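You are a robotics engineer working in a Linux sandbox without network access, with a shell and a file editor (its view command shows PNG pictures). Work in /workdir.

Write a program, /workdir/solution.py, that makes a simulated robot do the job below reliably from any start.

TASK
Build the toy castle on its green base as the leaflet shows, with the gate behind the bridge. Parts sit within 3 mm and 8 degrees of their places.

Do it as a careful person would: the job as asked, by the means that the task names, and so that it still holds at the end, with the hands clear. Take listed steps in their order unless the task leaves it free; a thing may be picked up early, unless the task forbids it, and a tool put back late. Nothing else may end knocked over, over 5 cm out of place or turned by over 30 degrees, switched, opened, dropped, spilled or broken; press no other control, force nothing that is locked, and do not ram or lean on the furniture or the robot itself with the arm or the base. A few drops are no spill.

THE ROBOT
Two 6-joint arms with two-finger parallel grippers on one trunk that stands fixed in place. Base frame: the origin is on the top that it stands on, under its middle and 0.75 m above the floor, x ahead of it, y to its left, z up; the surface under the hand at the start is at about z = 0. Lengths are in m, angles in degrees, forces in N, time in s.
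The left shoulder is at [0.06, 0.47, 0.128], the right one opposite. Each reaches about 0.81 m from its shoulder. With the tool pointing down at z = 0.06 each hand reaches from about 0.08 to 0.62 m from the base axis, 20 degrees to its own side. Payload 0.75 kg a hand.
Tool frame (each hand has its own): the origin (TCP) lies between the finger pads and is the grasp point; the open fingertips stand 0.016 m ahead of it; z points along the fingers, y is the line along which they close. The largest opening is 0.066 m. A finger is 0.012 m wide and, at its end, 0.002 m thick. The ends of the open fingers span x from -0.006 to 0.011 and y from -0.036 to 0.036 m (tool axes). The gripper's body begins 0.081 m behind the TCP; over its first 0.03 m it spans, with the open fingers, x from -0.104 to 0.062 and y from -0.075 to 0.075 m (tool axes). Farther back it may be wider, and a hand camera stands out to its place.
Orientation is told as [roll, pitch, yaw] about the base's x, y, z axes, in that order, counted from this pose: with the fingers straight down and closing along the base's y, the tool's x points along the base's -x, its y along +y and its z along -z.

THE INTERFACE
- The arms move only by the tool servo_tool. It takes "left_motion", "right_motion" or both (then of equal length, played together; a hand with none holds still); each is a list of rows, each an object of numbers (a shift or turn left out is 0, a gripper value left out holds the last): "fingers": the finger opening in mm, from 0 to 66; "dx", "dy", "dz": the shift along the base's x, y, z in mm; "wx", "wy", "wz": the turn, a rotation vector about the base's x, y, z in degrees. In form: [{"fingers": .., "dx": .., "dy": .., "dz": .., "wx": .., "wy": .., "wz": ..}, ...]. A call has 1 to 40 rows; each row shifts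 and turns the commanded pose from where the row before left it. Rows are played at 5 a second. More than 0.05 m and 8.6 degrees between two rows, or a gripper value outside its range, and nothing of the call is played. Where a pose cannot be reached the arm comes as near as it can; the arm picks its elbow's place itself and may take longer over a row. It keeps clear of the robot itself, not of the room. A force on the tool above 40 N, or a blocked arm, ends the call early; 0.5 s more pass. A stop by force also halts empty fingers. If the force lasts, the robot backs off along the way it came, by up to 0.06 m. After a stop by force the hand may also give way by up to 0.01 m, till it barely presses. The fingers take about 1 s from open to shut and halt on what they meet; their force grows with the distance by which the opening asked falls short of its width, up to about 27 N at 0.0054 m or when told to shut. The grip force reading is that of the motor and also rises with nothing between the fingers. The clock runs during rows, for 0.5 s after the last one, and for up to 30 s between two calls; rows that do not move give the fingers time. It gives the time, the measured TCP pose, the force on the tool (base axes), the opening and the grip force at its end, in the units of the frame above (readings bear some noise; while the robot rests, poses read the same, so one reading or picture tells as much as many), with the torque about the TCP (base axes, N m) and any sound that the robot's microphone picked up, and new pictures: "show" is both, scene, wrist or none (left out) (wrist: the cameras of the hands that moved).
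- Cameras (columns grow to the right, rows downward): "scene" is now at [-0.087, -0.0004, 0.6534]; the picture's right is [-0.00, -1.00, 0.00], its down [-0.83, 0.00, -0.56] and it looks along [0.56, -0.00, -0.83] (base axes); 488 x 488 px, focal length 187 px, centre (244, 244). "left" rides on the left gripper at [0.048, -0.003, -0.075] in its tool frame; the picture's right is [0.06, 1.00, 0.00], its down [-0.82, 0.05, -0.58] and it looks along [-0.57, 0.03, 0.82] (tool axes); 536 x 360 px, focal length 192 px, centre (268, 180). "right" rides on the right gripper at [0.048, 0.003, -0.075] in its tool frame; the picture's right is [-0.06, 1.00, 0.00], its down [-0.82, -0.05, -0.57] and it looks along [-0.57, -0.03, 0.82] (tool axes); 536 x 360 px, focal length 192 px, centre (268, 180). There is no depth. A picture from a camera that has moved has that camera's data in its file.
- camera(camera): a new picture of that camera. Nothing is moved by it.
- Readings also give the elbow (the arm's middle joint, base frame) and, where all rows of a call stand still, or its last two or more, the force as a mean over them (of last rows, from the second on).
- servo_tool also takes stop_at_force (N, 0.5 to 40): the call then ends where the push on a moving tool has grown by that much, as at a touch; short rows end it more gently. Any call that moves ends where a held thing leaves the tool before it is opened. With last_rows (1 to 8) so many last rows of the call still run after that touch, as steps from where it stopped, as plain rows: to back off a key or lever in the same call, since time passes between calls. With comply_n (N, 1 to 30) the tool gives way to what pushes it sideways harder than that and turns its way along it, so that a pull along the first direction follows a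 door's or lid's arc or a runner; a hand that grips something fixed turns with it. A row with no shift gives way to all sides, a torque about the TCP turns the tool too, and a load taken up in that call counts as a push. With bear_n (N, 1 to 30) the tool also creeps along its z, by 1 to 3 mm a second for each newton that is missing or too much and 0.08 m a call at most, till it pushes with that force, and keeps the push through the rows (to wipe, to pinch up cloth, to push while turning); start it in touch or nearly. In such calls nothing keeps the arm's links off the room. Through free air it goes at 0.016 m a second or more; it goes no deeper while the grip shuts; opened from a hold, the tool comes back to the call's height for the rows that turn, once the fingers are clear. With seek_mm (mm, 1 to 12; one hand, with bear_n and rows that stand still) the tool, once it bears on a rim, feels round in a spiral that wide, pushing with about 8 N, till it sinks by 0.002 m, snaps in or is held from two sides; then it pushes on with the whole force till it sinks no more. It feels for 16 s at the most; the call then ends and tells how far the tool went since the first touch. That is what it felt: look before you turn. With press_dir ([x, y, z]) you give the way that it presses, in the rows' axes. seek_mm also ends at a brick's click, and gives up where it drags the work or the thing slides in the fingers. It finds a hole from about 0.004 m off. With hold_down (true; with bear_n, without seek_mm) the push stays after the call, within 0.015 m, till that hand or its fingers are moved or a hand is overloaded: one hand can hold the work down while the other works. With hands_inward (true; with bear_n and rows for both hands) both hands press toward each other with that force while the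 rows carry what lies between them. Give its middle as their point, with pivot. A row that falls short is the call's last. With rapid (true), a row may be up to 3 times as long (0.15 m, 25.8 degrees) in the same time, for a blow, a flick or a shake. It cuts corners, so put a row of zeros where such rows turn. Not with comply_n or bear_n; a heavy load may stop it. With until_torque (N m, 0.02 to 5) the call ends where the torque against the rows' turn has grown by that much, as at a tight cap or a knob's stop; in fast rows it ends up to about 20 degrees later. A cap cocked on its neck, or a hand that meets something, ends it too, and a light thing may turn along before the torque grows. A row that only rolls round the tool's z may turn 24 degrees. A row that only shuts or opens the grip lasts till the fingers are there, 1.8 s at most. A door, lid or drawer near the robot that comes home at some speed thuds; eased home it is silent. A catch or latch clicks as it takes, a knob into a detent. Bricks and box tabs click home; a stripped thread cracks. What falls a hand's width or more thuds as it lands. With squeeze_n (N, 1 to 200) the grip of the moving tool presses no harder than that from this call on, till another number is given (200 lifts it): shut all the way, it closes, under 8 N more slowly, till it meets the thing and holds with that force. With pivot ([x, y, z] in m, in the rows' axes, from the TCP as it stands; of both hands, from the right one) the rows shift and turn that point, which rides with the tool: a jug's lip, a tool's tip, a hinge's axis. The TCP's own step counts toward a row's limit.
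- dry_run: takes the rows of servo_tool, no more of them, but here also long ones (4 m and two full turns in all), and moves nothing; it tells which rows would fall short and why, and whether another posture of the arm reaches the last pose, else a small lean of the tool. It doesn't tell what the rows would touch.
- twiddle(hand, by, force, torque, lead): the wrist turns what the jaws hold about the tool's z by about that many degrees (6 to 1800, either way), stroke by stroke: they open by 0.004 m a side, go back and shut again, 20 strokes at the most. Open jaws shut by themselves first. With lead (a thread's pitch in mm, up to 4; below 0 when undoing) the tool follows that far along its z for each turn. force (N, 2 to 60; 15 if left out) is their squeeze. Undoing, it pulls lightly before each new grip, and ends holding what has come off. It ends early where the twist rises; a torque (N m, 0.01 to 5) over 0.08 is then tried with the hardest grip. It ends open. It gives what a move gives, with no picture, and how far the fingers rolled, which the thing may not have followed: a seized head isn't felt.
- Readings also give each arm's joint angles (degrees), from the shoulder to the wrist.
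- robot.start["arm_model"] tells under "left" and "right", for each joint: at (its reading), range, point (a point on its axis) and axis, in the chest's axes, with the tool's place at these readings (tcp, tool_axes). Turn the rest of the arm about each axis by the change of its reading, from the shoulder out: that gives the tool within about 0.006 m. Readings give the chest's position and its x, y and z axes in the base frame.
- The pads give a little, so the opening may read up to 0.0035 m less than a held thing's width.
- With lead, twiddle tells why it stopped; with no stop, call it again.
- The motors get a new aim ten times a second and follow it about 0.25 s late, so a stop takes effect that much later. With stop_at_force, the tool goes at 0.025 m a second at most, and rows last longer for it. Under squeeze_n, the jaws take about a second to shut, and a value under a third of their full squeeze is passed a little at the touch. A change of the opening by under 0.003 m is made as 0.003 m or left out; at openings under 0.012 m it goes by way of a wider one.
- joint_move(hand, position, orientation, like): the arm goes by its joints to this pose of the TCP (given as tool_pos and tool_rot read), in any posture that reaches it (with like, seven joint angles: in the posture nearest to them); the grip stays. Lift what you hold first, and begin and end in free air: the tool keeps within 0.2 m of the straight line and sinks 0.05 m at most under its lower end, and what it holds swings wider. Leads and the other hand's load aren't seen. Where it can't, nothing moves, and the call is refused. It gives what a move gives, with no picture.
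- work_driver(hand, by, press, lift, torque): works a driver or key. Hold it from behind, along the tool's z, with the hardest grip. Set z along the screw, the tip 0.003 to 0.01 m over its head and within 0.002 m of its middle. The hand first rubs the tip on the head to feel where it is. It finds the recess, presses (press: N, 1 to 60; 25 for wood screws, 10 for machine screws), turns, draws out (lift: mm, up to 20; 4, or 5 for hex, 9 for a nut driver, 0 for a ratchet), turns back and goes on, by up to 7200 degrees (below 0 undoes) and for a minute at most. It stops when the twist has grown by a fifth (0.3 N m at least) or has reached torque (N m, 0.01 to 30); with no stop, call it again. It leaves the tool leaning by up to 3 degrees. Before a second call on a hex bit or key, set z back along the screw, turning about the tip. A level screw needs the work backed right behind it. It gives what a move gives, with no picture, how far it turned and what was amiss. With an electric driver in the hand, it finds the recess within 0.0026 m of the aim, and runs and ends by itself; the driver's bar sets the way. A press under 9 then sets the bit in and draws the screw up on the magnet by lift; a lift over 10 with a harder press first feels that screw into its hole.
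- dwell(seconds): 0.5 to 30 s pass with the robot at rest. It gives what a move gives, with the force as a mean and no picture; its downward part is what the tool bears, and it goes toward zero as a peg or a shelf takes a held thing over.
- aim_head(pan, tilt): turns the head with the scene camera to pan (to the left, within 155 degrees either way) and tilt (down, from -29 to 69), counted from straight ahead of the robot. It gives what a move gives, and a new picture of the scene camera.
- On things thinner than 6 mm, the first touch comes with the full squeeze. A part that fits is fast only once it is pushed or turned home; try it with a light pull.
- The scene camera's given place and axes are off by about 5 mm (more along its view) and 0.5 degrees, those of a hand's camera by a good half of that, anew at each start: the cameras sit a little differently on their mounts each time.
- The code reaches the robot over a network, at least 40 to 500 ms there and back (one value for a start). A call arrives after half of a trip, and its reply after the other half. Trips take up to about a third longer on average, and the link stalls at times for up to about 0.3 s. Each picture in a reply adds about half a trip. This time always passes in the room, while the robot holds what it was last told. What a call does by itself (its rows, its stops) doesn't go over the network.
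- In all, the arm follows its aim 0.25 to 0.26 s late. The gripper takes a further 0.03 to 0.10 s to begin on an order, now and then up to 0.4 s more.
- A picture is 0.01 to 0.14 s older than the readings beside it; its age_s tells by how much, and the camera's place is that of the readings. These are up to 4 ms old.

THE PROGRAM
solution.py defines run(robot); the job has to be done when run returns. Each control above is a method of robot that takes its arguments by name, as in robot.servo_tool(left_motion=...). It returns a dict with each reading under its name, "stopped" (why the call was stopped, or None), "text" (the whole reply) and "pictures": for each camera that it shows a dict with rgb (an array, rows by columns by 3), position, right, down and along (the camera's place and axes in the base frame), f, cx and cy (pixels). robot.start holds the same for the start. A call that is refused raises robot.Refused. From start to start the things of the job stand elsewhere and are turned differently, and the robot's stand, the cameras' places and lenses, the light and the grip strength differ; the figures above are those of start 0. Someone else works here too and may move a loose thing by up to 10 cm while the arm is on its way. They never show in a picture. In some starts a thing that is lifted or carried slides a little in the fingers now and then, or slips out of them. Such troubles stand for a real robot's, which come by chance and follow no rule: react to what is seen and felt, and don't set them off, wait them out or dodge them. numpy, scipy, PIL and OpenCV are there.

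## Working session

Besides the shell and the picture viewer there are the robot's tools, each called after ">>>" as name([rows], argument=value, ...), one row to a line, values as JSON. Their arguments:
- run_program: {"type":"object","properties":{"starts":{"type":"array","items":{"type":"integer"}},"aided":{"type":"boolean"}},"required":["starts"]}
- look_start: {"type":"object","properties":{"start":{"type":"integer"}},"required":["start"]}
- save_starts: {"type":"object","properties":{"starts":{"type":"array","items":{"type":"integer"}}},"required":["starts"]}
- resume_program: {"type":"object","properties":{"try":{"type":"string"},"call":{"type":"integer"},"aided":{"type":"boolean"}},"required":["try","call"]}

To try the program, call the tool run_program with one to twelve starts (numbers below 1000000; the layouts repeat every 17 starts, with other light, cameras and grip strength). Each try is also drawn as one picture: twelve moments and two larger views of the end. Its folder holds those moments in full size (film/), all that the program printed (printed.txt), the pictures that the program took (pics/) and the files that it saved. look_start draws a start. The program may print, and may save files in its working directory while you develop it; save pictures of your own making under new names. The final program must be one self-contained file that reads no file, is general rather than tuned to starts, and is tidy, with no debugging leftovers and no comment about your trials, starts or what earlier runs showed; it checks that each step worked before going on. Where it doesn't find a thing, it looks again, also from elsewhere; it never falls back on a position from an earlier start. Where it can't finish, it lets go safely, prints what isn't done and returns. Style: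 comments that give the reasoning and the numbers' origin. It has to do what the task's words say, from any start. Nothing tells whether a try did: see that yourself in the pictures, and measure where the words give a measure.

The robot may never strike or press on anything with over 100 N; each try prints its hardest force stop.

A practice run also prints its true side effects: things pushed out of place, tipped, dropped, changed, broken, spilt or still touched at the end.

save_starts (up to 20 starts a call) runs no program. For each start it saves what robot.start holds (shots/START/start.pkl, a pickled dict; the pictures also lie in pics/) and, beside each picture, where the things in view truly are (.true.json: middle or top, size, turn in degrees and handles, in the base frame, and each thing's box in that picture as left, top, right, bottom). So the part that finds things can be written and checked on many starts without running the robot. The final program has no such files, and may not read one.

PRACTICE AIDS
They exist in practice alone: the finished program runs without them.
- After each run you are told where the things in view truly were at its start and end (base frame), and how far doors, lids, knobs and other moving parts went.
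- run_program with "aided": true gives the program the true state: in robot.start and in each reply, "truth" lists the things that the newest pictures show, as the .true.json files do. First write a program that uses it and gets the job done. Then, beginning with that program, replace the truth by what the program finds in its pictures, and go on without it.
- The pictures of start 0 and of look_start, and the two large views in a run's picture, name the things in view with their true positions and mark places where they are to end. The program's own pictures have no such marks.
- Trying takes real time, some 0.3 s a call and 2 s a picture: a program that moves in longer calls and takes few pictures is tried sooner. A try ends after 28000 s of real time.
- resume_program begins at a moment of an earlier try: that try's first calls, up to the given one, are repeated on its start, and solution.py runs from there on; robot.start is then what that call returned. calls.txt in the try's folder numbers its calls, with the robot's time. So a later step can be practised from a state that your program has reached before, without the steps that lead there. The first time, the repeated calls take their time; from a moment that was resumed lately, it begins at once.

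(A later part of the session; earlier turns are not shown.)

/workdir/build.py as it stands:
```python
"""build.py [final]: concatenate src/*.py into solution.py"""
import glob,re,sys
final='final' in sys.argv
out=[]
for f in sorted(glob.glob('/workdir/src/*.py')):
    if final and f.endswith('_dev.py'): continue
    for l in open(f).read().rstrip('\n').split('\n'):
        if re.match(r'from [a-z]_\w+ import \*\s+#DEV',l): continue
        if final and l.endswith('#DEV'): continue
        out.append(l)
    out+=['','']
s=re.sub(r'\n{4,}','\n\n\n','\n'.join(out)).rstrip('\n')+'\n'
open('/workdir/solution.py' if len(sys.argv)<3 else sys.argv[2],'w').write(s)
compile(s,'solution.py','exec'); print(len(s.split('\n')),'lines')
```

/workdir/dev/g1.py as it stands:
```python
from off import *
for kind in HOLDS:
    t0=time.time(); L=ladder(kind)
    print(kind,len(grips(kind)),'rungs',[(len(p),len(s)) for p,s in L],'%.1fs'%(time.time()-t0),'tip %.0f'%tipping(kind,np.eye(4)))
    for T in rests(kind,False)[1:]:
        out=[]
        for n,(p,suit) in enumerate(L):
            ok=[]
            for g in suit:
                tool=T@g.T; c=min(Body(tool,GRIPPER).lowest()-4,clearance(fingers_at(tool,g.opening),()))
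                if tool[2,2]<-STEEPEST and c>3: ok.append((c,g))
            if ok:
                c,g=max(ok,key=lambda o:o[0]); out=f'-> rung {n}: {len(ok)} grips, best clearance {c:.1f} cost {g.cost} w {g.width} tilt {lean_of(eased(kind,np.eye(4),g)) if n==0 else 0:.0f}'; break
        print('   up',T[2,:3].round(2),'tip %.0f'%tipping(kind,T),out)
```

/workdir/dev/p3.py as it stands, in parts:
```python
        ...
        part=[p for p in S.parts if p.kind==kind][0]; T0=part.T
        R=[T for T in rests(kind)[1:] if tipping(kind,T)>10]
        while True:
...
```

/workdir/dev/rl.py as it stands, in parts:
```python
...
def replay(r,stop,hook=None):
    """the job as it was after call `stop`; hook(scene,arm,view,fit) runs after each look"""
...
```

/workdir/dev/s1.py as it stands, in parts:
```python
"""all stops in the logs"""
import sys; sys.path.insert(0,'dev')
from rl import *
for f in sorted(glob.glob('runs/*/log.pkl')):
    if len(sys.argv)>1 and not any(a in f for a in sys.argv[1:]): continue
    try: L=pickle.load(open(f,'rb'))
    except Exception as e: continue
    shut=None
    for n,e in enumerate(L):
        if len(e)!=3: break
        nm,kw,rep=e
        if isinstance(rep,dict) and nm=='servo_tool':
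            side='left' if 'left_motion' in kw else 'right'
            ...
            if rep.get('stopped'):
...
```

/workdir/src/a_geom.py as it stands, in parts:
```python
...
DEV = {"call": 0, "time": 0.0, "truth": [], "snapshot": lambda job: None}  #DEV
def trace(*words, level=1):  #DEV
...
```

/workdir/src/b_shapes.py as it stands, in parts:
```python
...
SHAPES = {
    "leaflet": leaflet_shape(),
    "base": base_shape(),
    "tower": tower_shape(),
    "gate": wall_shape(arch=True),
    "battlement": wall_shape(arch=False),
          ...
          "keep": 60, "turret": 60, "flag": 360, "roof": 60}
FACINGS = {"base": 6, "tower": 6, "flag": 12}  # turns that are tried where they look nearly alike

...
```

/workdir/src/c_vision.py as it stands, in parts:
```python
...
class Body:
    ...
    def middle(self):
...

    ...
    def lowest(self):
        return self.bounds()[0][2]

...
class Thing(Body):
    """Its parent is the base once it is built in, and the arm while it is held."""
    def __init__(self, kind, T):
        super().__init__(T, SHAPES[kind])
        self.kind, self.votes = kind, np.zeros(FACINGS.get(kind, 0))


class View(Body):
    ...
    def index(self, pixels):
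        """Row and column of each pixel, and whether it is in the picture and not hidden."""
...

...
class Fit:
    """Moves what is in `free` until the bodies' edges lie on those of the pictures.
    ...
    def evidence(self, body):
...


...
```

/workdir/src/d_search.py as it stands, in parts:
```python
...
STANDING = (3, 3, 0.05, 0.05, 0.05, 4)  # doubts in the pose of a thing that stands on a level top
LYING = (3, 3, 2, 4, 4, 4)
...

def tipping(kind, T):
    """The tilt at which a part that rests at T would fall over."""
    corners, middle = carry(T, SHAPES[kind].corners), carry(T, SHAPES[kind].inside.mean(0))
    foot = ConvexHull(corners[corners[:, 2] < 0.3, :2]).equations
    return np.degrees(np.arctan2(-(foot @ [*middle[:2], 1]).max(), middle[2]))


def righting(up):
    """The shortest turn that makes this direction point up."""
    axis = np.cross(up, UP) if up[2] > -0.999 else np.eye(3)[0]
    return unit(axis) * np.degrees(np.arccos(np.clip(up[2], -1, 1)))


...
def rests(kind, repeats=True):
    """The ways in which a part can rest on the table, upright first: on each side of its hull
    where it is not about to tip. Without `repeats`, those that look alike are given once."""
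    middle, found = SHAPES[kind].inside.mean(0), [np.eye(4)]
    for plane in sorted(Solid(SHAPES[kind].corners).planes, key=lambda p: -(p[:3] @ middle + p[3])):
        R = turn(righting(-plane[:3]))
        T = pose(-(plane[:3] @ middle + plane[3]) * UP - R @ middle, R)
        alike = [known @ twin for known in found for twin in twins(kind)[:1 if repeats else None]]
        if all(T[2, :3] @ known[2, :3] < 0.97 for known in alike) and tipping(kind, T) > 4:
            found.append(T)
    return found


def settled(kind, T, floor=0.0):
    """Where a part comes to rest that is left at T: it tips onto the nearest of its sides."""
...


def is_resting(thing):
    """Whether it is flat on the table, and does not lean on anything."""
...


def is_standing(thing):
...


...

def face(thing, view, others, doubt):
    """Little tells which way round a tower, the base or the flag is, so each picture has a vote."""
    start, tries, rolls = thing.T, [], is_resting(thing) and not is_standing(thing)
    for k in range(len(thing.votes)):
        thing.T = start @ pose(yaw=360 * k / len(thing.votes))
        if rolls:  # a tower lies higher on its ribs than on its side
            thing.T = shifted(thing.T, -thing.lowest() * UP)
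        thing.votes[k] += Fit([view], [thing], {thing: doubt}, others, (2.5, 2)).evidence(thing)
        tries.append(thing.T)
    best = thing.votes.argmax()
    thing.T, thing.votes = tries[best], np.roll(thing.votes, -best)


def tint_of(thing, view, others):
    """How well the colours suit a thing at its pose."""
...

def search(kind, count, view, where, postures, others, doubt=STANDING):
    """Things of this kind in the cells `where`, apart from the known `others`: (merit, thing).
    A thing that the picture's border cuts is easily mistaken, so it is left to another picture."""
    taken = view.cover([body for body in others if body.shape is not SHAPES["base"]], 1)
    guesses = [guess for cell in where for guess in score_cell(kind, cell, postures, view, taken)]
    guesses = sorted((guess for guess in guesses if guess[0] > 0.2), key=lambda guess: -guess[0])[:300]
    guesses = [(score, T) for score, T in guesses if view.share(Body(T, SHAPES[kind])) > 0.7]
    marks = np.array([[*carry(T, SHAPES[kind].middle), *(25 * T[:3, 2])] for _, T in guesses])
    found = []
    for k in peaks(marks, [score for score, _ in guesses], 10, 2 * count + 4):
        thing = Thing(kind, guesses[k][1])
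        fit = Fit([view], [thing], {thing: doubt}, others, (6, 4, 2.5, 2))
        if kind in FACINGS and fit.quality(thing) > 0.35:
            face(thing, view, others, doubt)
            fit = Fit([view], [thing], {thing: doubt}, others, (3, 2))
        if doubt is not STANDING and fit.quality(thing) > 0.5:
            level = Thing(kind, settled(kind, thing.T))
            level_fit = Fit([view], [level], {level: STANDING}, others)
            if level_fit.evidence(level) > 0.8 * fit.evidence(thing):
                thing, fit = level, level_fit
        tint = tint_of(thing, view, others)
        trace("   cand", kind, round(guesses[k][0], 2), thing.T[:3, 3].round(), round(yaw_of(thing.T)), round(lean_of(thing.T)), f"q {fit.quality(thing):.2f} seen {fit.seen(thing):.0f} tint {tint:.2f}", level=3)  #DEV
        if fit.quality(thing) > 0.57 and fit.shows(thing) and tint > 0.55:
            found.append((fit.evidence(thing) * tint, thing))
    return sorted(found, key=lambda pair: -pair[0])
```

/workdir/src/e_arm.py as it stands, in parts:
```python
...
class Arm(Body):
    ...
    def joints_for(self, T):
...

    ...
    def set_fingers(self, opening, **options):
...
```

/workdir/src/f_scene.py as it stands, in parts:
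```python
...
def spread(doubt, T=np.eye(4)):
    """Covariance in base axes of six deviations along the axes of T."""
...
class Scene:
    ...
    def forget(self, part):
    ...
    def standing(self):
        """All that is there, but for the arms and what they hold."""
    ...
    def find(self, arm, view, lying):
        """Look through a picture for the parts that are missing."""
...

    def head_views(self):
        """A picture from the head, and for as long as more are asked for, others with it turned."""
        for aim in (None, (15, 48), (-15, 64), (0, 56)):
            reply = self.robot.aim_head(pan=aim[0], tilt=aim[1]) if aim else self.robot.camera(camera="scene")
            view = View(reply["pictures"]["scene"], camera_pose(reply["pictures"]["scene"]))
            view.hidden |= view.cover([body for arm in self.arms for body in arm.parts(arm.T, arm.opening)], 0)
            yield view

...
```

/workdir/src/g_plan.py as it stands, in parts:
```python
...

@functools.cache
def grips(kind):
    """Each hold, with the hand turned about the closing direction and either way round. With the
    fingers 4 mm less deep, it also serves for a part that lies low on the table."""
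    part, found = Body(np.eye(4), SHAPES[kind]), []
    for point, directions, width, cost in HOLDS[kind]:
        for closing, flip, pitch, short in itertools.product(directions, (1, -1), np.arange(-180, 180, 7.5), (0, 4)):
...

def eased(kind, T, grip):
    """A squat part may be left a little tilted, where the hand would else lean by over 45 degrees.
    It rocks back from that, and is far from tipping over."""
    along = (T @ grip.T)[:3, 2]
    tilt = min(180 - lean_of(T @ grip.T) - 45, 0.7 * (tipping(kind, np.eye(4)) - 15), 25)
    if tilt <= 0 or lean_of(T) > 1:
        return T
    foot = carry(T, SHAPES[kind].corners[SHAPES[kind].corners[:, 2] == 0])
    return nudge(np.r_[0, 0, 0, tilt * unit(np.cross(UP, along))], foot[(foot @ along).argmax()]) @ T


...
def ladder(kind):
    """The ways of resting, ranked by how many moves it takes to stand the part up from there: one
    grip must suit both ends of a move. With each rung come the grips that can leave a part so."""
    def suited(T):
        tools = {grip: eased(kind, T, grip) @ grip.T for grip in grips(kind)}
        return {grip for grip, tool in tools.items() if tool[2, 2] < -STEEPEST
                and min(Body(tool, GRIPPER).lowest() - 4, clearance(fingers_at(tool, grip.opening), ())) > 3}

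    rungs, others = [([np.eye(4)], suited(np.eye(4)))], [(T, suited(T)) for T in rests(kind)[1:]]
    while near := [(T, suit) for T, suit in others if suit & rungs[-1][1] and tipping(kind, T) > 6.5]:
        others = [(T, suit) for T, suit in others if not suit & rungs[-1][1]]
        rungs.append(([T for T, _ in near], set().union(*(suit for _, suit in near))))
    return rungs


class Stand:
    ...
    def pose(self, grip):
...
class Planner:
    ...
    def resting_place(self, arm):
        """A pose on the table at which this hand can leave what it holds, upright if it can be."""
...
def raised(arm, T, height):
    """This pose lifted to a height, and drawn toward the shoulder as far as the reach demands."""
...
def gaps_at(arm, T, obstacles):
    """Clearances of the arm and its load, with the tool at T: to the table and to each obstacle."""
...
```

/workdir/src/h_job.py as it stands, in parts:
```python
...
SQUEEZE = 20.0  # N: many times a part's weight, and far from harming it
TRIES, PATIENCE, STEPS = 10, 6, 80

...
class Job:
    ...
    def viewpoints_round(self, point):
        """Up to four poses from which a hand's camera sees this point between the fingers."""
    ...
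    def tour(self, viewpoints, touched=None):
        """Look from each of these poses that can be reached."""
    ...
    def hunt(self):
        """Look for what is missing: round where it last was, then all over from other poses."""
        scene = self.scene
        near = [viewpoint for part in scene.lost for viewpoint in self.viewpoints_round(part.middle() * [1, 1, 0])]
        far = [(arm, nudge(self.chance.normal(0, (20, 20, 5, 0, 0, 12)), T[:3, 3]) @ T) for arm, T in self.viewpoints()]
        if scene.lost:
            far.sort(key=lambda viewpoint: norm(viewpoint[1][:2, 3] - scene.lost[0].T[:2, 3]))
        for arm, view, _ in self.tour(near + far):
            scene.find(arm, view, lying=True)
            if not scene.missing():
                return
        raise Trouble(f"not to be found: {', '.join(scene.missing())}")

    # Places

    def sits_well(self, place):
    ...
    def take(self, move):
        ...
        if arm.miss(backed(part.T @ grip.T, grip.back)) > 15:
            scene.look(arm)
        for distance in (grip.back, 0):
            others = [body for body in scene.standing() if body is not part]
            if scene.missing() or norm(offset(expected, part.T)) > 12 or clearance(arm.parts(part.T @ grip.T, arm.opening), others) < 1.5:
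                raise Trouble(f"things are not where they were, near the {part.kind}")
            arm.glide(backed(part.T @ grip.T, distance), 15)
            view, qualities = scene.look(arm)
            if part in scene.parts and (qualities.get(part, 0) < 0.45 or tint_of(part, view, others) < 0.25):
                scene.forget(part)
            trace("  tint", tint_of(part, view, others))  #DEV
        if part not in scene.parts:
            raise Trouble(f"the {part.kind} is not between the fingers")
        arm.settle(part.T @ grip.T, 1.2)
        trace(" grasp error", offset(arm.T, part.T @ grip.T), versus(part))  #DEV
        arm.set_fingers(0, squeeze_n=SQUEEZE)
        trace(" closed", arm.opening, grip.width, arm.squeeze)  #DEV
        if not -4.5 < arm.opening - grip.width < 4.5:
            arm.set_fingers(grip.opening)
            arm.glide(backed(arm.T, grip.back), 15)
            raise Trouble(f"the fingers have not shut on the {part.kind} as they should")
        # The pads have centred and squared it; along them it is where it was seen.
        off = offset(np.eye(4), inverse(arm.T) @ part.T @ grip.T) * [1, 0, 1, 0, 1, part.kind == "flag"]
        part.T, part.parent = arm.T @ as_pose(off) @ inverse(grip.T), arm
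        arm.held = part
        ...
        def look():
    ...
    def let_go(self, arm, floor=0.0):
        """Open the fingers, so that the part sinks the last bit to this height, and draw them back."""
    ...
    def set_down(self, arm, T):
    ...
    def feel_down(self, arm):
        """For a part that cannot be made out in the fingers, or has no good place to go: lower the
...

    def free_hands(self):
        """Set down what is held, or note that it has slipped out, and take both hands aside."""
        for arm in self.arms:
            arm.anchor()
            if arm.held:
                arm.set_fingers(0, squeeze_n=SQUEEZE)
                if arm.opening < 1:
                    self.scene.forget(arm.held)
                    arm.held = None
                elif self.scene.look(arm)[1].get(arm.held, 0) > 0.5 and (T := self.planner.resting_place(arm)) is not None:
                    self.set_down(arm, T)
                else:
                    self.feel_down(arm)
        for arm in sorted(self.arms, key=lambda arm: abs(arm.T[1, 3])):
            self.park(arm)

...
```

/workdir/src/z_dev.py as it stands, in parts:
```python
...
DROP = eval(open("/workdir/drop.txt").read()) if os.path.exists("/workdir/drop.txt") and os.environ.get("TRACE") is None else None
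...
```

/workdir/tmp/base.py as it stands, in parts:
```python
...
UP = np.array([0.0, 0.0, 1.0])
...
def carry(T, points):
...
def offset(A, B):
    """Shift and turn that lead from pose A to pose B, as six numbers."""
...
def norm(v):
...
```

View /workdir/tmp/a.png

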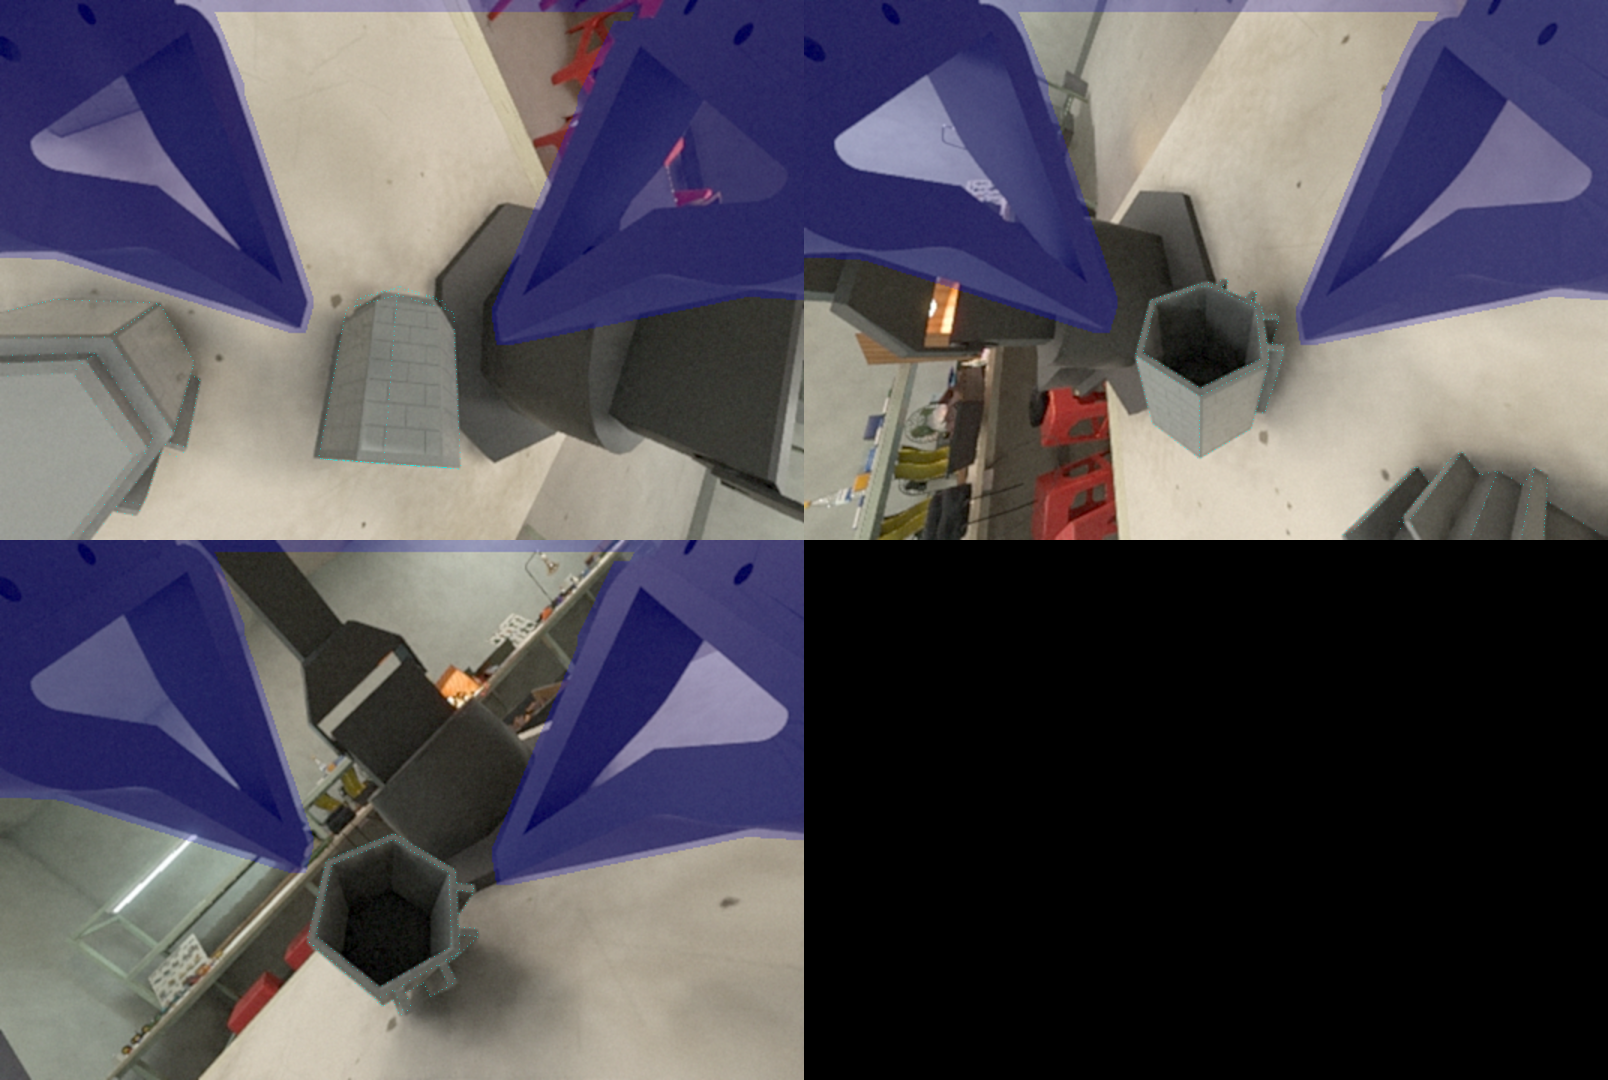

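```bash
cd /workdir/dev; cat > q9.py <<'E'
from off import *
from rl import *
r=sys.argv[1]; os.environ['TRACE']='0'
last={}
def hook(S,arm,view,q):
    for p in S.parts:
        if not p.parent and not is_standing(p):
            print(DEV['call'],p.kind,p.middle(),'up',p.T[2,:3],'axis',p.T[:3,2],'q %.2f'%q.get(p,-1),'votes',p.votes.round(),'low %.1f'%p.lowest(),is_resting(p))
for c in map(int,sys.argv[2:]): replay(r,c+1,hook)
E
python q9.py 016_start6 86 94 112 127 144 162; grep found ../runs/016_start6/trace.txt | tail -2
```

```text
end
94 tower [184.1  363.04  41.75] up [-0.65 -0.59 -0.47] axis [-0.81 -0.34 -0.47] q 0.78 votes [335. 274. 172. 242.  55. 256.] low 3.1 False
Trouble: things are not where they were, near the tower.
end
112 tower [183.88 365.83  38.55] up [-0.45 -0.75 -0.49] axis [-0.8  -0.35 -0.49] q 0.79 votes [335. 274. 172. 242.  55. 256.] low -0.1 False
Trouble: things are not where they were, near the tower.
end
125 tower [183.61 365.9   38.52] up [-0.45 -0.75 -0.48] axis [-0.8  -0.35 -0.48] q 0.75 votes [444. 398. 250. 253.  89. 321.] low -0.0 False
127 tower [185.11 364.9   37.44] up [-0.87  0.   -0.49] axis [-0.8  -0.34 -0.49] q 0.80 votes [686. 437. 299. 192. 503. 678.] low -0.5 False
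Trouble: things are not where they were, near the tower.
end
142 tower [184.82 365.12  36.93] up [-0.86 -0.01 -0.51] axis [-0.8  -0.32 -0.51] q 0.77 votes [929. 630. 435. 328. 662. 881.] low -1.3 False
144 tower [184.71 365.    37.05] up [-0.87  0.   -0.5 ] axis [-0.8  -0.34 -0.5 ] q 0.75 votes [1159.  785.  544.  479.  824. 1082.] low -1.1 False
Trouble: things are not where they were, near the tower.
end
162 tower [183.22 363.93  37.16] up [-0.88 -0.02 -0.48] axis [-0.82 -0.32 -0.48] q 0.70 votes [38. -7. 16. -3. 15. 30.] low -0.7 False
Trouble: things are not where they were, near the tower.
end
  86  135.5   found tower [212.33 375.58  57.63] 81 lean 119 45 (39.9 13.4 74.6 | -21.6)
 155  264.9   found tower [216.17 376.21  55.28] 0 lean 122 29 (43.8 14.0 72.3 | -102.6)
```

```bash
cd /workdir; python - <<'E'
def sub(f,a,b,cnt=1):
    s=open(f).read(); assert s.count(a)>=1,(f,a); open(f,'w').write(s.replace(a,b,cnt))
f='src/d_search.py'
s=open(f).read()
i=s.index('def tipping'); j=s.index('def righting')
s=s[:i]+'''def tipping(kind, T):
    """The tilt at which a part that rests at T would fall over. The weight of a hollow part may be
    centred up to a fifth of its height above its shape's middle, so there are several answers."""
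    shape = SHAPES[kind]
    corners, rise = carry(T, shape.corners), np.ptp(shape.corners[:, 2]) / 5 * (kind in HOLLOW)
    middles = carry(T, shape.inside.mean(0) + np.outer(np.linspace(0, rise, 5), UP))
    foot = ConvexHull(corners[corners[:, 2] < 0.3, :2]).equations
    return np.degrees(np.arctan2(-(middles[:, :2] @ foot[:, :2].T + foot[:, 2]).max(1), middles[:, 2]))


'''+s[j:]
s=s.replace('and tipping(kind, T) > 4:','and tipping(kind, T).max() > 3:')
s=s.replace('''@functools.cache
def rests(kind, repeats=True):''','''@functools.cache
def rests(kind, repeats=True):''')
open(f,'w').write(s)
sub('src/b_shapes.py','''FACINGS = ''','''HOLLOW = ("tower", "turret", "keep", "roof")
FACINGS = ''')
f='src/g_plan.py'
sub(f,'0.7 * (tipping(kind, np.eye(4)) - 15), 25)','leeway(kind))')
sub(f,'''def eased(kind, T, grip):''','''@functools.cache
def leeway(kind):
    return min(tipping(kind, np.eye(4)).min() - 20, 25)


def eased(kind, T, grip):''')
sub(f,'tipping(kind, T) > 6.5','tipping(kind, T).min() > 6.5')

f='src/f_scene.py'
sub(f,'''    def head_views(self):''','''    def study(self, part, views):
        """One picture leaves the distance and the turn of a fallen part in doubt; several settle them."""
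        others, count, tries = [body for body in self.standing() if body is not part], FACINGS.get(part.kind, 1), []
        for k in range(count):
            thing = Thing(part.kind, part.T @ pose(yaw=360 * k / count))
            fit = Fit(views, [thing], {thing: (6, 6, 6, 10, 10, 10)}, others, (6, 4, 2.5, 2, 2))
            tries.append((fit.evidence(thing), fit.quality(thing), thing))
        trace("  study", part.kind, [(round(e), round(q, 2)) for e, q, _ in tries])  #DEV
        _, quality, thing = max(tries, key=lambda t: t[0])
        part.T, part.votes[:1] = levelled(thing, views, others)[0].T, np.inf
        trace("   at", part.middle(), "up", part.T[2, :3], "low", round(part.lowest(), 1), is_resting(part))  #DEV
        if quality < 0.52:
            self.forget(part)

    def head_views(self):''')
f='src/d_search.py'
sub(f,'''            level = Thing(kind, settled(kind, thing.T))
            level_fit = Fit([view], [level], {level: STANDING}, others)
            if level_fit.evidence(level) > 0.8 * fit.evidence(thing):
                thing, fit = level, level_fit
''','''            thing, fit = levelled(thing, [view], others)
''')
sub(f,'''def search(kind''','''def levelled(thing, views, others):
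    """A fallen part and its fit: flat on the table, unless the pictures clearly say otherwise."""
    level = Thing(thing.kind, settled(thing.kind, thing.T))
    fit, level_fit = Fit(views, [thing], {thing: LYING}, others, (2,)), Fit(views, [level], {level: STANDING}, others)
    return (level, level_fit) if level_fit.evidence(level) > 0.85 * fit.evidence(thing) else (thing, fit)


def search(kind''')
f='src/h_job.py'
sub(f,'''        for arm, view, _ in self.tour(near + far):
            scene.find(arm, view, lying=True)
''','''        for arm, view, _ in self.tour(near + far):
            known = list(scene.parts)
            scene.find(arm, view, lying=True)
            for part in [part for part in scene.parts if part not in known and not is_standing(part)]:
                views = [view] + [view for _, view, _ in self.tour(self.viewpoints_round(part.middle())[:3], {part: spread(LYING)})]
                if part in scene.parts:
                    scene.study(part, views)
''')
sub(f,'(qualities.get(part, 0) < 0.45 or tint_of(part, view, others) < 0.25):','(qualities.get(part, 0) < 0.45 or is_standing(part) and tint_of(part, view, others) < 0.25):')
sub(f,'''                if arm.opening < 1:
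                    self.scene.forget(arm.held)
                    arm.held = None
                elif self.scene.look(arm)[1].get(arm.held, 0) > 0.5 and (T := self.planner.resting_place(arm)) is not None:
                    self.set_down(arm, T)
                else:
                    self.feel_down(arm)
''','''                self.unload(arm)
''')
sub(f,'''    def free_hands(self):
        """Set down what is held, or note that it has slipped out, and take both hands aside."""''','''    def unload(self, arm):
        """Set down what this hand holds, or note that it has slipped out."""
        scene, part = self.scene, arm.held
        arm.set_fingers(0, squeeze_n=SQUEEZE)
        if arm.opening < 1:
            scene.forget(part)
            arm.held = None
        elif scene.look(arm)[1].get(part, 0) < 0.5:
            self.feel_down(arm)
        elif norm(offset(part.T, settled(part.kind, part.T))) < 5:  # it has slid back onto the table
            self.let_go(arm)
        elif (T := self.planner.resting_place(arm)) is None:
            self.feel_down(arm)
        else:
            self.set_down(arm, T)

    def free_hands(self):
        """Leave nothing in the hands, and take them aside."""''')
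sub(f,'''                arm.set_fingers(0, squeeze_n=SQUEEZE)
                self.unload(arm)''','''                self.unload(arm)''')
sub(f,'TRIES, PATIENCE, STEPS = 10, 6, 80','TRIES, PATIENCE, STEPS = 10, 10, 150')
sub('dev/g1.py',"tipping(kind,np.eye(4))","tipping(kind,np.eye(4)).min()")
sub('dev/g1.py',"'tip %.0f'%tipping(kind,T)","'tip',tipping(kind,T)[[0,2,4]].round()")
sub('dev/p3.py',"tipping(kind,T)>10","tipping(kind,T).min()>10")
E
echo 'dict(places=range(15), r=(190,999), z=55, p=0.3)' > drop.txt; python build.py; cd dev; python g1.py | grep -v "^   up.*w 14.5"
```

```text
2116 lines
tower 1128 rungs [(1, 528), (7, 537), (1, 318)] 1.4s tip 29
   up [-0. -1.  0.] tip [29. 29. 29.] -> rung 0: 53 grips, best clearance 17.8 cost 6 w 58.85 tilt 9
   up [0. 1. 0.] tip [29. 29. 29.] -> rung 0: 53 grips, best clearance 17.8 cost 6 w 58.85 tilt 9
   up [ 0.87 -0.5  -0.  ] tip [29. 29. 29.] -> rung 0: 53 grips, best clearance 17.8 cost 6 w 58.85 tilt 9
   up [ 0.87  0.5  -0.  ] tip [29. 29. 29.] -> rung 0: 53 grips, best clearance 17.8 cost 6 w 58.85 tilt 9
   up [-0.87 -0.5  -0.  ] tip [16. 16. 14.] -> rung 0: 63 grips, best clearance 21.1 cost 6 w 58.85 tilt 9
   up [-0.87  0.5  -0.  ] tip [16. 16. 14.] -> rung 0: 63 grips, best clearance 21.1 cost 6 w 58.85 tilt 9
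   up [-1.  0.  0.] tip [14. 14. 14.] -> rung 0: 32 grips, best clearance 33.8 cost 6 w 52.1 tilt 9
   up [ 0.  0. -1.] tip [28. 34. 41.] -> rung 1: 94 grips, best clearance 33.2 cost 6 w 58.85 tilt 0
   up [-0.67 -0.38 -0.64] tip [ 5. 15.  9.] -> rung 1: 114 grips, best clearance 30.6 cost 6 w 58.85 tilt 0
   up [-0.9   0.   -0.43] tip [-9.  0.  1.] -> rung 0: 11 grips, best clearance 31.8 cost 6 w 52.1 tilt 9
   up [-0.67  0.38 -0.64] tip [ 5. 15.  9.] -> rung 1: 114 grips, best clearance 30.6 cost 6 w 58.85 tilt 0
gate 1182 rungs [(1, 316), (2, 774), (3, 334)] 0.9s tip 11
   up [0. 1. 0.] tip [78. 78. 78.] -> rung 1: 20 grips, best clearance 5.8 cost 6 w 58 tilt 0
   up [ 0.  0. -1.] tip [12. 12. 12.] -> rung 1: 76 grips, best clearance 27.9 cost 6 w 11.8 tilt 0
   up [-1.  0.  0.] tip [7. 7. 7.] -> rung 0: 77 grips, best clearance 76.9 cost 6 w 11.8 tilt 0
battlement 1550 rungs [(1, 316), (2, 1038), (3, 464)] 1.0s tip 12
   up [0. 1. 0.] tip [78. 78. 78.] -> rung 1: 42 grips, best clearance 5.8 cost 6 w 58 tilt 0
   up [ 0.  0. -1.] tip [11. 11. 11.] -> rung 1: 78 grips, best clearance 27.9 cost 6 w 11.8 tilt 0
   up [-1.  0.  0.] tip [7. 7. 7.] -> rung 0: 77 grips, best clearance 76.9 cost 6 w 11.8 tilt 0
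keep 480 rungs [(1, 204), (6, 234)] 0.4s tip 10
   up [-0.87 -0.5   0.03] tip [30. 30. 30.] -> rung 0: 14 grips, best clearance 5.8 cost 6 w 34.2 tilt 0
bridge 576 rungs [(1, 240), (4, 276), (1, 146)] 0.3s tip 77
   up [ 0.  0. -1.] tip [60. 60. 60.] -> rung 1: 30 grips, best clearance 7.7 cost 6 w 43.6 tilt 0
   up [0. 1. 0.] tip [13. 13. 13.] -> rung 0: 30 grips, best clearance 42.9 cost 6 w 56 tilt 25
   up [-1.  0.  0.] tip [10. 10. 10.] -> rung 0: 23 grips, best clearance 30.1 cost 6 w 43.6 tilt 25
turret 576 rungs [(1, 228), (6, 336)] 0.6s tip 35
   up [-0.   -1.    0.05] tip [30. 30. 18.] -> rung 0: 40 grips, best clearance 10.9 cost 6 w 52.2 tilt 15
   up [-0.   -0.73 -0.68] tip [ 5. 15. 18.] -> rung 1: 68 grips, best clearance 29.9 cost 6 w 52.2 tilt 0
   up [ 0.  0. -1.] tip [6. 7. 9.] -> rung 1: 72 grips, best clearance 52.2 cost 6 w 52.2 tilt 0
flag 922 rungs [(1, 474), (10, 395)] 1.2s tip 35
roof 972 rungs [(1, 744), (6, 222)] 0.9s tip 37
   up [-0.   -0.95 -0.32] tip [29. 29. 29.] -> rung 0: 26 grips, best clearance 6.7 cost 6 w 53 tilt 17
```

```bash
cd /workdir; python - <<'E'
def sub(f,a,b,cnt=1):
    s=open(f).read(); assert s.count(a)>=1,(f,a); open(f,'w').write(s.replace(a,b,cnt))
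sub('src/c_vision.py','FACINGS.get(kind, 0)','FACINGS.get(kind, 1)')
f='src/d_search.py'
sub(f,'def face(thing, view, others, doubt):','def face(thing, views, others, doubt, reaches=(2.5, 2)):')
sub(f,'Fit([view], [thing], {thing: doubt}, others, (2.5, 2)).evidence(thing)','Fit(views, [thing], {thing: doubt}, others, reaches).evidence(thing)')
sub(f,'face(thing, view, others, doubt)','face(thing, [view], others, doubt)')
f='src/f_scene.py'
sub(f,'face(thing, view, others,','face(thing, [view], others,')
s=open(f).read()
i=s.index('        others, count, tries ='); j=s.index('    def head_views')
s=s[:i]+'''        others = [body for body in self.standing() if body is not part]
        part.votes[:] = 0
        face(part, views, others, (6, 6, 6, 10, 10, 10), (6, 4, 2.5, 2, 2))
        thing, fit = levelled(part, views, others)
        part.T = thing.T
        trace("  study", part.kind, part.votes.round(), round(fit.quality(thing), 2), "at", part.middle(), "up", part.T[2, :3], "low", round(part.lowest(), 1), is_resting(part))  #DEV
        if fit.quality(thing) < 0.52:
            self.forget(part)

'''+s[j:]
open(f,'w').write(s)
E
python build.py
```

```text
2113 lines
```

>>> run_program(starts=[7], aided=true)

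```text
start 7: the program ran to its end; ended at 401 s after 244 calls; force stops 0; side effects: none; picture: runs/017_start7/film.png
truly, at the start (base frame, m): castle base middle [0.349, 0.008, 0.013], turned -92.0 degrees; grey tower middle [0.143, 0.118, 0.035], turned -72.0 degrees; cream turret middle [0.262, 0.219, 0.035], turned -114.0 degrees; brown roof middle [0.33, -0.218, 0.05], turned -83.0 degrees; grey tower middle [0.142, 0.229, 0.035], turned 55.0 degrees; cream turret middle [0.331, 0.319, 0.035], turned -82.0 degrees; brown roof middle [0.388, -0.331, 0.05], turned -87.0 degrees; grey tower middle [0.239, 0.312, 0.035], turned 164.0 degrees; cream turret middle [0.364, 0.399, 0.035], turned -82.0 degrees; brown roof middle [0.332, -0.447, 0.05], turned -94.0 degrees; beige gate middle [0.145, -0.131, 0.029], turned -120.0 degrees; grey battlement middle [0.256, -0.234, 0.029], turned -100.0 degrees; grey battlement middle [0.222, -0.39, 0.029], turned -121.0 degrees; white keep middle [0.431, 0.199, 0.07], turned -108.0 degrees; red flag middle [0.52, 0.2, 0.035], turned -115.0 degrees; brown bridge middle [0.429, -0.197, 0.009], turned -94.0 degrees
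truly, at the end (base frame, m): castle base middle [0.349, 0.008, 0.013], turned -92.0 degrees; grey tower middle [0.143, 0.118, 0.035], turned -72.0 degrees; cream turret middle [0.251, 0.228, 0.035], turned -105.0 degrees; brown roof middle [0.33, -0.218, 0.05], turned -83.0 degrees; grey tower middle [0.142, 0.229, 0.035], turned 55.0 degrees; cream turret middle [0.331, 0.319, 0.035], turned -82.0 degrees; brown roof middle [0.388, -0.331, 0.05], turned -87.0 degrees; grey tower middle [0.391, 0.185, 0.035], turned 88.0 degrees; cream turret middle [0.364, 0.399, 0.035], turned -82.0 degrees; brown roof middle [0.332, -0.447, 0.05], turned -94.0 degrees; beige gate middle [0.145, -0.131, 0.029], turned -120.0 degrees; grey battlement middle [0.256, -0.234, 0.029], turned -100.0 degrees; grey battlement middle [0.222, -0.39, 0.029], turned -121.0 degrees; white keep middle [0.509, 0.361, 0.019], turned 81.0 degrees; red flag middle [0.471, 0.255, 0.007], turned 13.0 degrees; brown bridge middle [0.429, -0.197, 0.009], turned -94.0 degrees
Trouble: test drop.
Trouble: things are not where they were, near the tower.
Trouble: stopped in row 16 (left hand): the held thing left the tool; the commanded pose is now the measured one.
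Trouble: the left arm finds no clear way.
Trouble: the left arm finds no clear way.
Trouble: the left arm finds no clear way.
Trouble: the left arm finds no clear way.
Trouble: the left arm finds no clear way.
Trouble: the left arm finds no clear way.
Trouble: the left arm finds no clear way.
Trouble: the left arm finds no clear way.
Not done: tower, tower, tower, gate, battlement, battlement, keep, bridge, turret, turret, turret, flag, roof, roof, roof
```

```bash
cd /workdir; cat > dev/tr.sh <<'E'
#!/bin/bash
# short trace: tr.sh RUN
grep -E "MOVE|TROUBLE|DROP|FORGET|study|recheck|closed|sits|barred|END|Error|found.*lean [1-9]|rumm" /workdir/runs/$1*/trace.txt | cut -c1-${2:-190}
E
chmod +x dev/tr.sh; dev/tr.sh 017_; python dev/s1.py 017_
```

```text
  60   95.9 MOVE tower lean 0>0 start pitch [22.51 -0.01] w 52.1 left direct cost 1.3 from [237.26 313.25  -0.  ] to [430.46   5.83  12.04] pitch [22.52  0.02] grip cost 0
  69  109.2  closed 51.2 52.1 18.6
  74  117.5 TEST DROP tower [322.78 177.42 206.84] r 193
  75  119.9 TROUBLE test drop
  77  122.0   FORGET tower [322.16 175.67 207.03]
  86  133.4   recheck keep [425.9  200.08  -0.01] 0.23 -> 0.00 tint 0.77 [0. 0. 0. 0. 0. 0.]
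  86  133.4   FORGET keep [425.9  200.08  -0.01]
  86  133.4   recheck turret [256.87 218.54  -0.  ] 0.13 -> 0.65 tint 0.85 [-11.69   9.58   0.02   0.    -0.02   9.68]
  89  145.2   recheck flag [517.88 209.05   0.  ] 0.29 -> 0.00 tint 0.10 [0. 0. 0. 0. 0. 0.]
  89  145.2   FORGET flag [517.88 209.05   0.  ]
  89  145.2   recheck tower [387.03 181.45  -0.  ] 0.49 -> 0.00 tint 0.66 [0. 0. 0. 0. 0. 0.]
  92  154.9   found flag [532.51 250.29  11.7 ] 101 lean 98 74 (-37.9 -7.5 20.7 | -4.4)
  92  154.9   found keep [599.84 202.23  17.1 ] 80 lean 89 45 (37.8 -7.8 30.1 | -29.1)
  95  163.2   recheck tower [383.91 179.33  -0.  ] 0.36 -> 0.00 tint 0.60 [0. 0. 0. 0. 0. 0.]
 101  173.5   study flag [157.  80.  45.  58.  36. 102.  91. 109.  99. 106. 149. 151.] 0.77 at [562.98 268.54   6.07] up [-0.11  0.98 -0.14] low 0.0 True
 104  178.2   recheck tower [382.46 177.58  -0.  ] 0.50 -> 0.00 tint 0.61 [0. 0. 0. 0. 0. 0.]
 107  182.5   recheck tower [382.46 177.58  -0.  ] 0.41 -> 0.00 tint 0.79 [0. 0. 0. 0. 0. 0.]
 110  188.7   study keep [170.] 0.56 at [546.64 213.98  18.32] up [-0.86 -0.5  -0.09] low -6.7 False
 113  193.6 MOVE tower lean 0>0 start pitch [15.01 -0.  ] w 52.1 left detour cost 0.3 from [380.94 177.28  -0.  ] to [390. 220.   0.] pitch [15. -0.] grip cost 0
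 117  198.6   recheck tower [380.94 177.28  -0.  ] 0.32 -> 0.00 tint 0.46 [0. 0. 0. 0. 0. 0.]
 117  198.6   FORGET tower [380.94 177.28  -0.  ]
 117  198.6 TROUBLE things are not where they were, near the tower
 126  208.6   found tower [383.62 182.4   70.  ] 58 lean 180 39 (-8.8 1.0 70.0 | -60.0)
 128  214.5   recheck keep [613.77 199.16  24.21] 0.46 -> 0.00 tint 0.46 [0. 0. 0. 0. 0. 0.]
 134  225.4   study tower [190. 177. 124.  92.  27.  95.] 0.71 at [384.64 183.09  34.99] up [-0. -0. -1.] low -0.0 True
 137  248.3 MOVE flag lean 98>98 start pitch [-1.09 28.89] w 14.5 left detour cost 19.0 from [532.64 248.95  10.92] to [426.95 285.42  11.7 ] pitch [-0.23 -3.72] grip cost 6
 148  265.5  closed 11.700000000000001 14.5 19.0
 154  275.2 TROUBLE stopped in row 16 (left hand): the held thing left the tool; the commanded pose is now the measured one
 156  277.3   FORGET flag [424.82 286.26 166.19]
 165  287.9   found flag [448.23 287.4   12.32] 14 lean 100 30 (-13.5 34.5 21.3 | 1.2)
 168  291.8   recheck keep [617.4  199.12  21.76] 0.49 -> 0.00 tint 0.54 [0. 0. 0. 0. 0. 0.]
 174  302.6   study flag [118. 110.  86.  96.  69.  32.   9.  23.  13.  51.  75.  97.] 0.74 at [466.8  255.56   6.06] up [-0.11  0.98 -0.14] low -0.0 True
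 177  305.6 MOVE keep lean 94>0 start pitch [-28.86 -30.97] w 34.2 left detour cost 19.2 from [615.03 200.59  22.99] to [450. 360.   0.] pitch [60. -0.] grip cost 6
 190  327.3  closed 33.300000000000004 34.2 18.3
 194  332.2 TROUBLE the left arm finds no clear way
 197  334.8 TROUBLE the left arm finds no clear way
 200  337.8 TROUBLE the left arm finds no clear way
 203  340.8 TROUBLE the left arm finds no clear way
 206  343.8 TROUBLE the left arm finds no clear way
 209  346.7 TROUBLE the left arm finds no clear way
 212  349.6 TROUBLE the left arm finds no clear way
 215  352.5 TROUBLE the left arm finds no clear way
 237  384.6   FORGET keep [563.76 355.01  30.17]
 244  400.5 END cpu 77.093228439
017_start7 154 275.2 left [0.4333, 0.3034, 0.1825] 0.0 15.2 shut (3, (265.5, [0.5438, 0.2585, 0.0221], 0.0117)) | stopped in row 16 (left hand): the held thing left the tool; the commanded pose is now the ['heard: thud']
```

View /workdir/runs/017_start7/film.png

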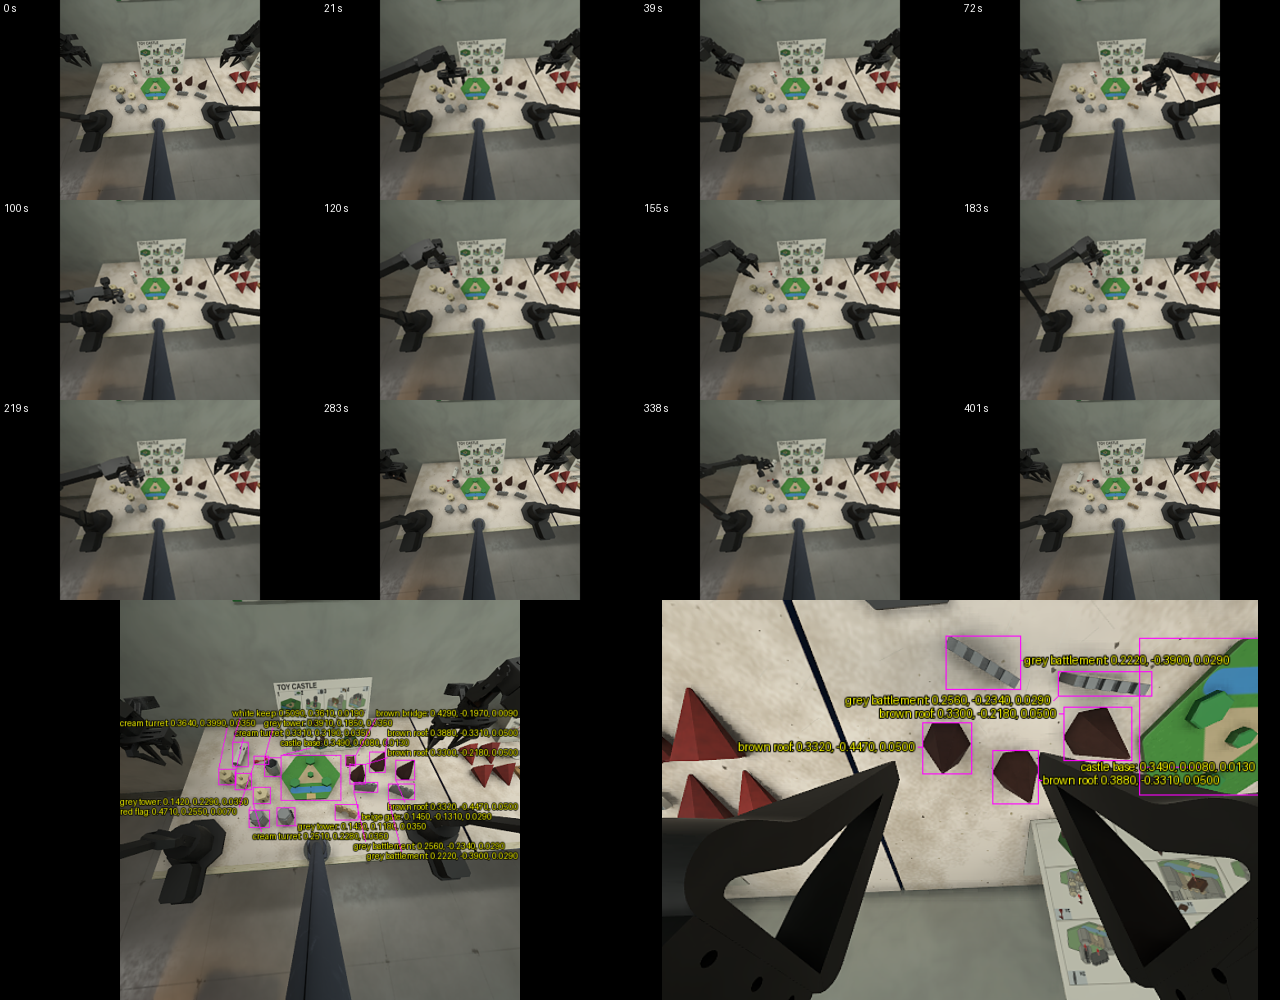

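```bash
cd /workdir/dev; cat > q10.py <<'E'
from off import *
from rl import *
import g_plan,h_job
os.environ['TRACE']='0'
old=g_plan.route
def route2(arm,goal,obstacles):
    if arm.held and arm.held.kind=='keep':
        print('from',arm.T[:3,3],arm.q,'to',goal[:3,3],arm.joints_for(goal))
        names=['table']+[getattr(o,'kind','x%d'%k) for k,o in enumerate(obstacles)]
        for T in (arm.T,goal): print({n:round(g) for n,g in zip(names,gaps_at(arm,T,obstacles)) if g<25})
        for h in (200,250,300,350): print(h,[None if (R:=raised(arm,T,h)) is None else R[:3,3].round() for T in (arm.T,goal)])
    return old(arm,goal,obstacles)
h_job.route=route2
J=replay('017_start7',197)
E
python q10.py
```

```text
from [523.43 222.49 110.03] [ -21.36   29.68   87.73  -39.05   33.39 -167.38] to [442.61 346.98 183.26] [ -43.11   27.36   86.51   62.19   90.61 -117.07]
{'x35': 12, 'x36': 12}
{}
200 [None, array([443., 347., 200.])]
250 [None, array([443., 347., 250.])]
300 [array([523., 222., 300.]), array([443., 347., 300.])]
350 [array([523., 222., 350.]), array([443., 347., 350.])]
Trouble: the left arm finds no clear way.
from [525.28 222.83 110.79] [ -21.32   29.98   86.98  -38.45   34.05 -167.95] to [462.61 366.93 183.22] [ -39.38   27.61   86.2    63.79   87.36 -114.92]
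{'x35': 12, 'x36': 12}
{'x36': 25}
200 [None, array([463., 367., 200.])]
250 [None, array([463., 367., 250.])]
300 [array([525., 223., 300.]), array([463., 367., 300.])]
350 [array([525., 223., 350.]), array([463., 367., 350.])]
Trouble: the left arm finds no clear way.
end
```

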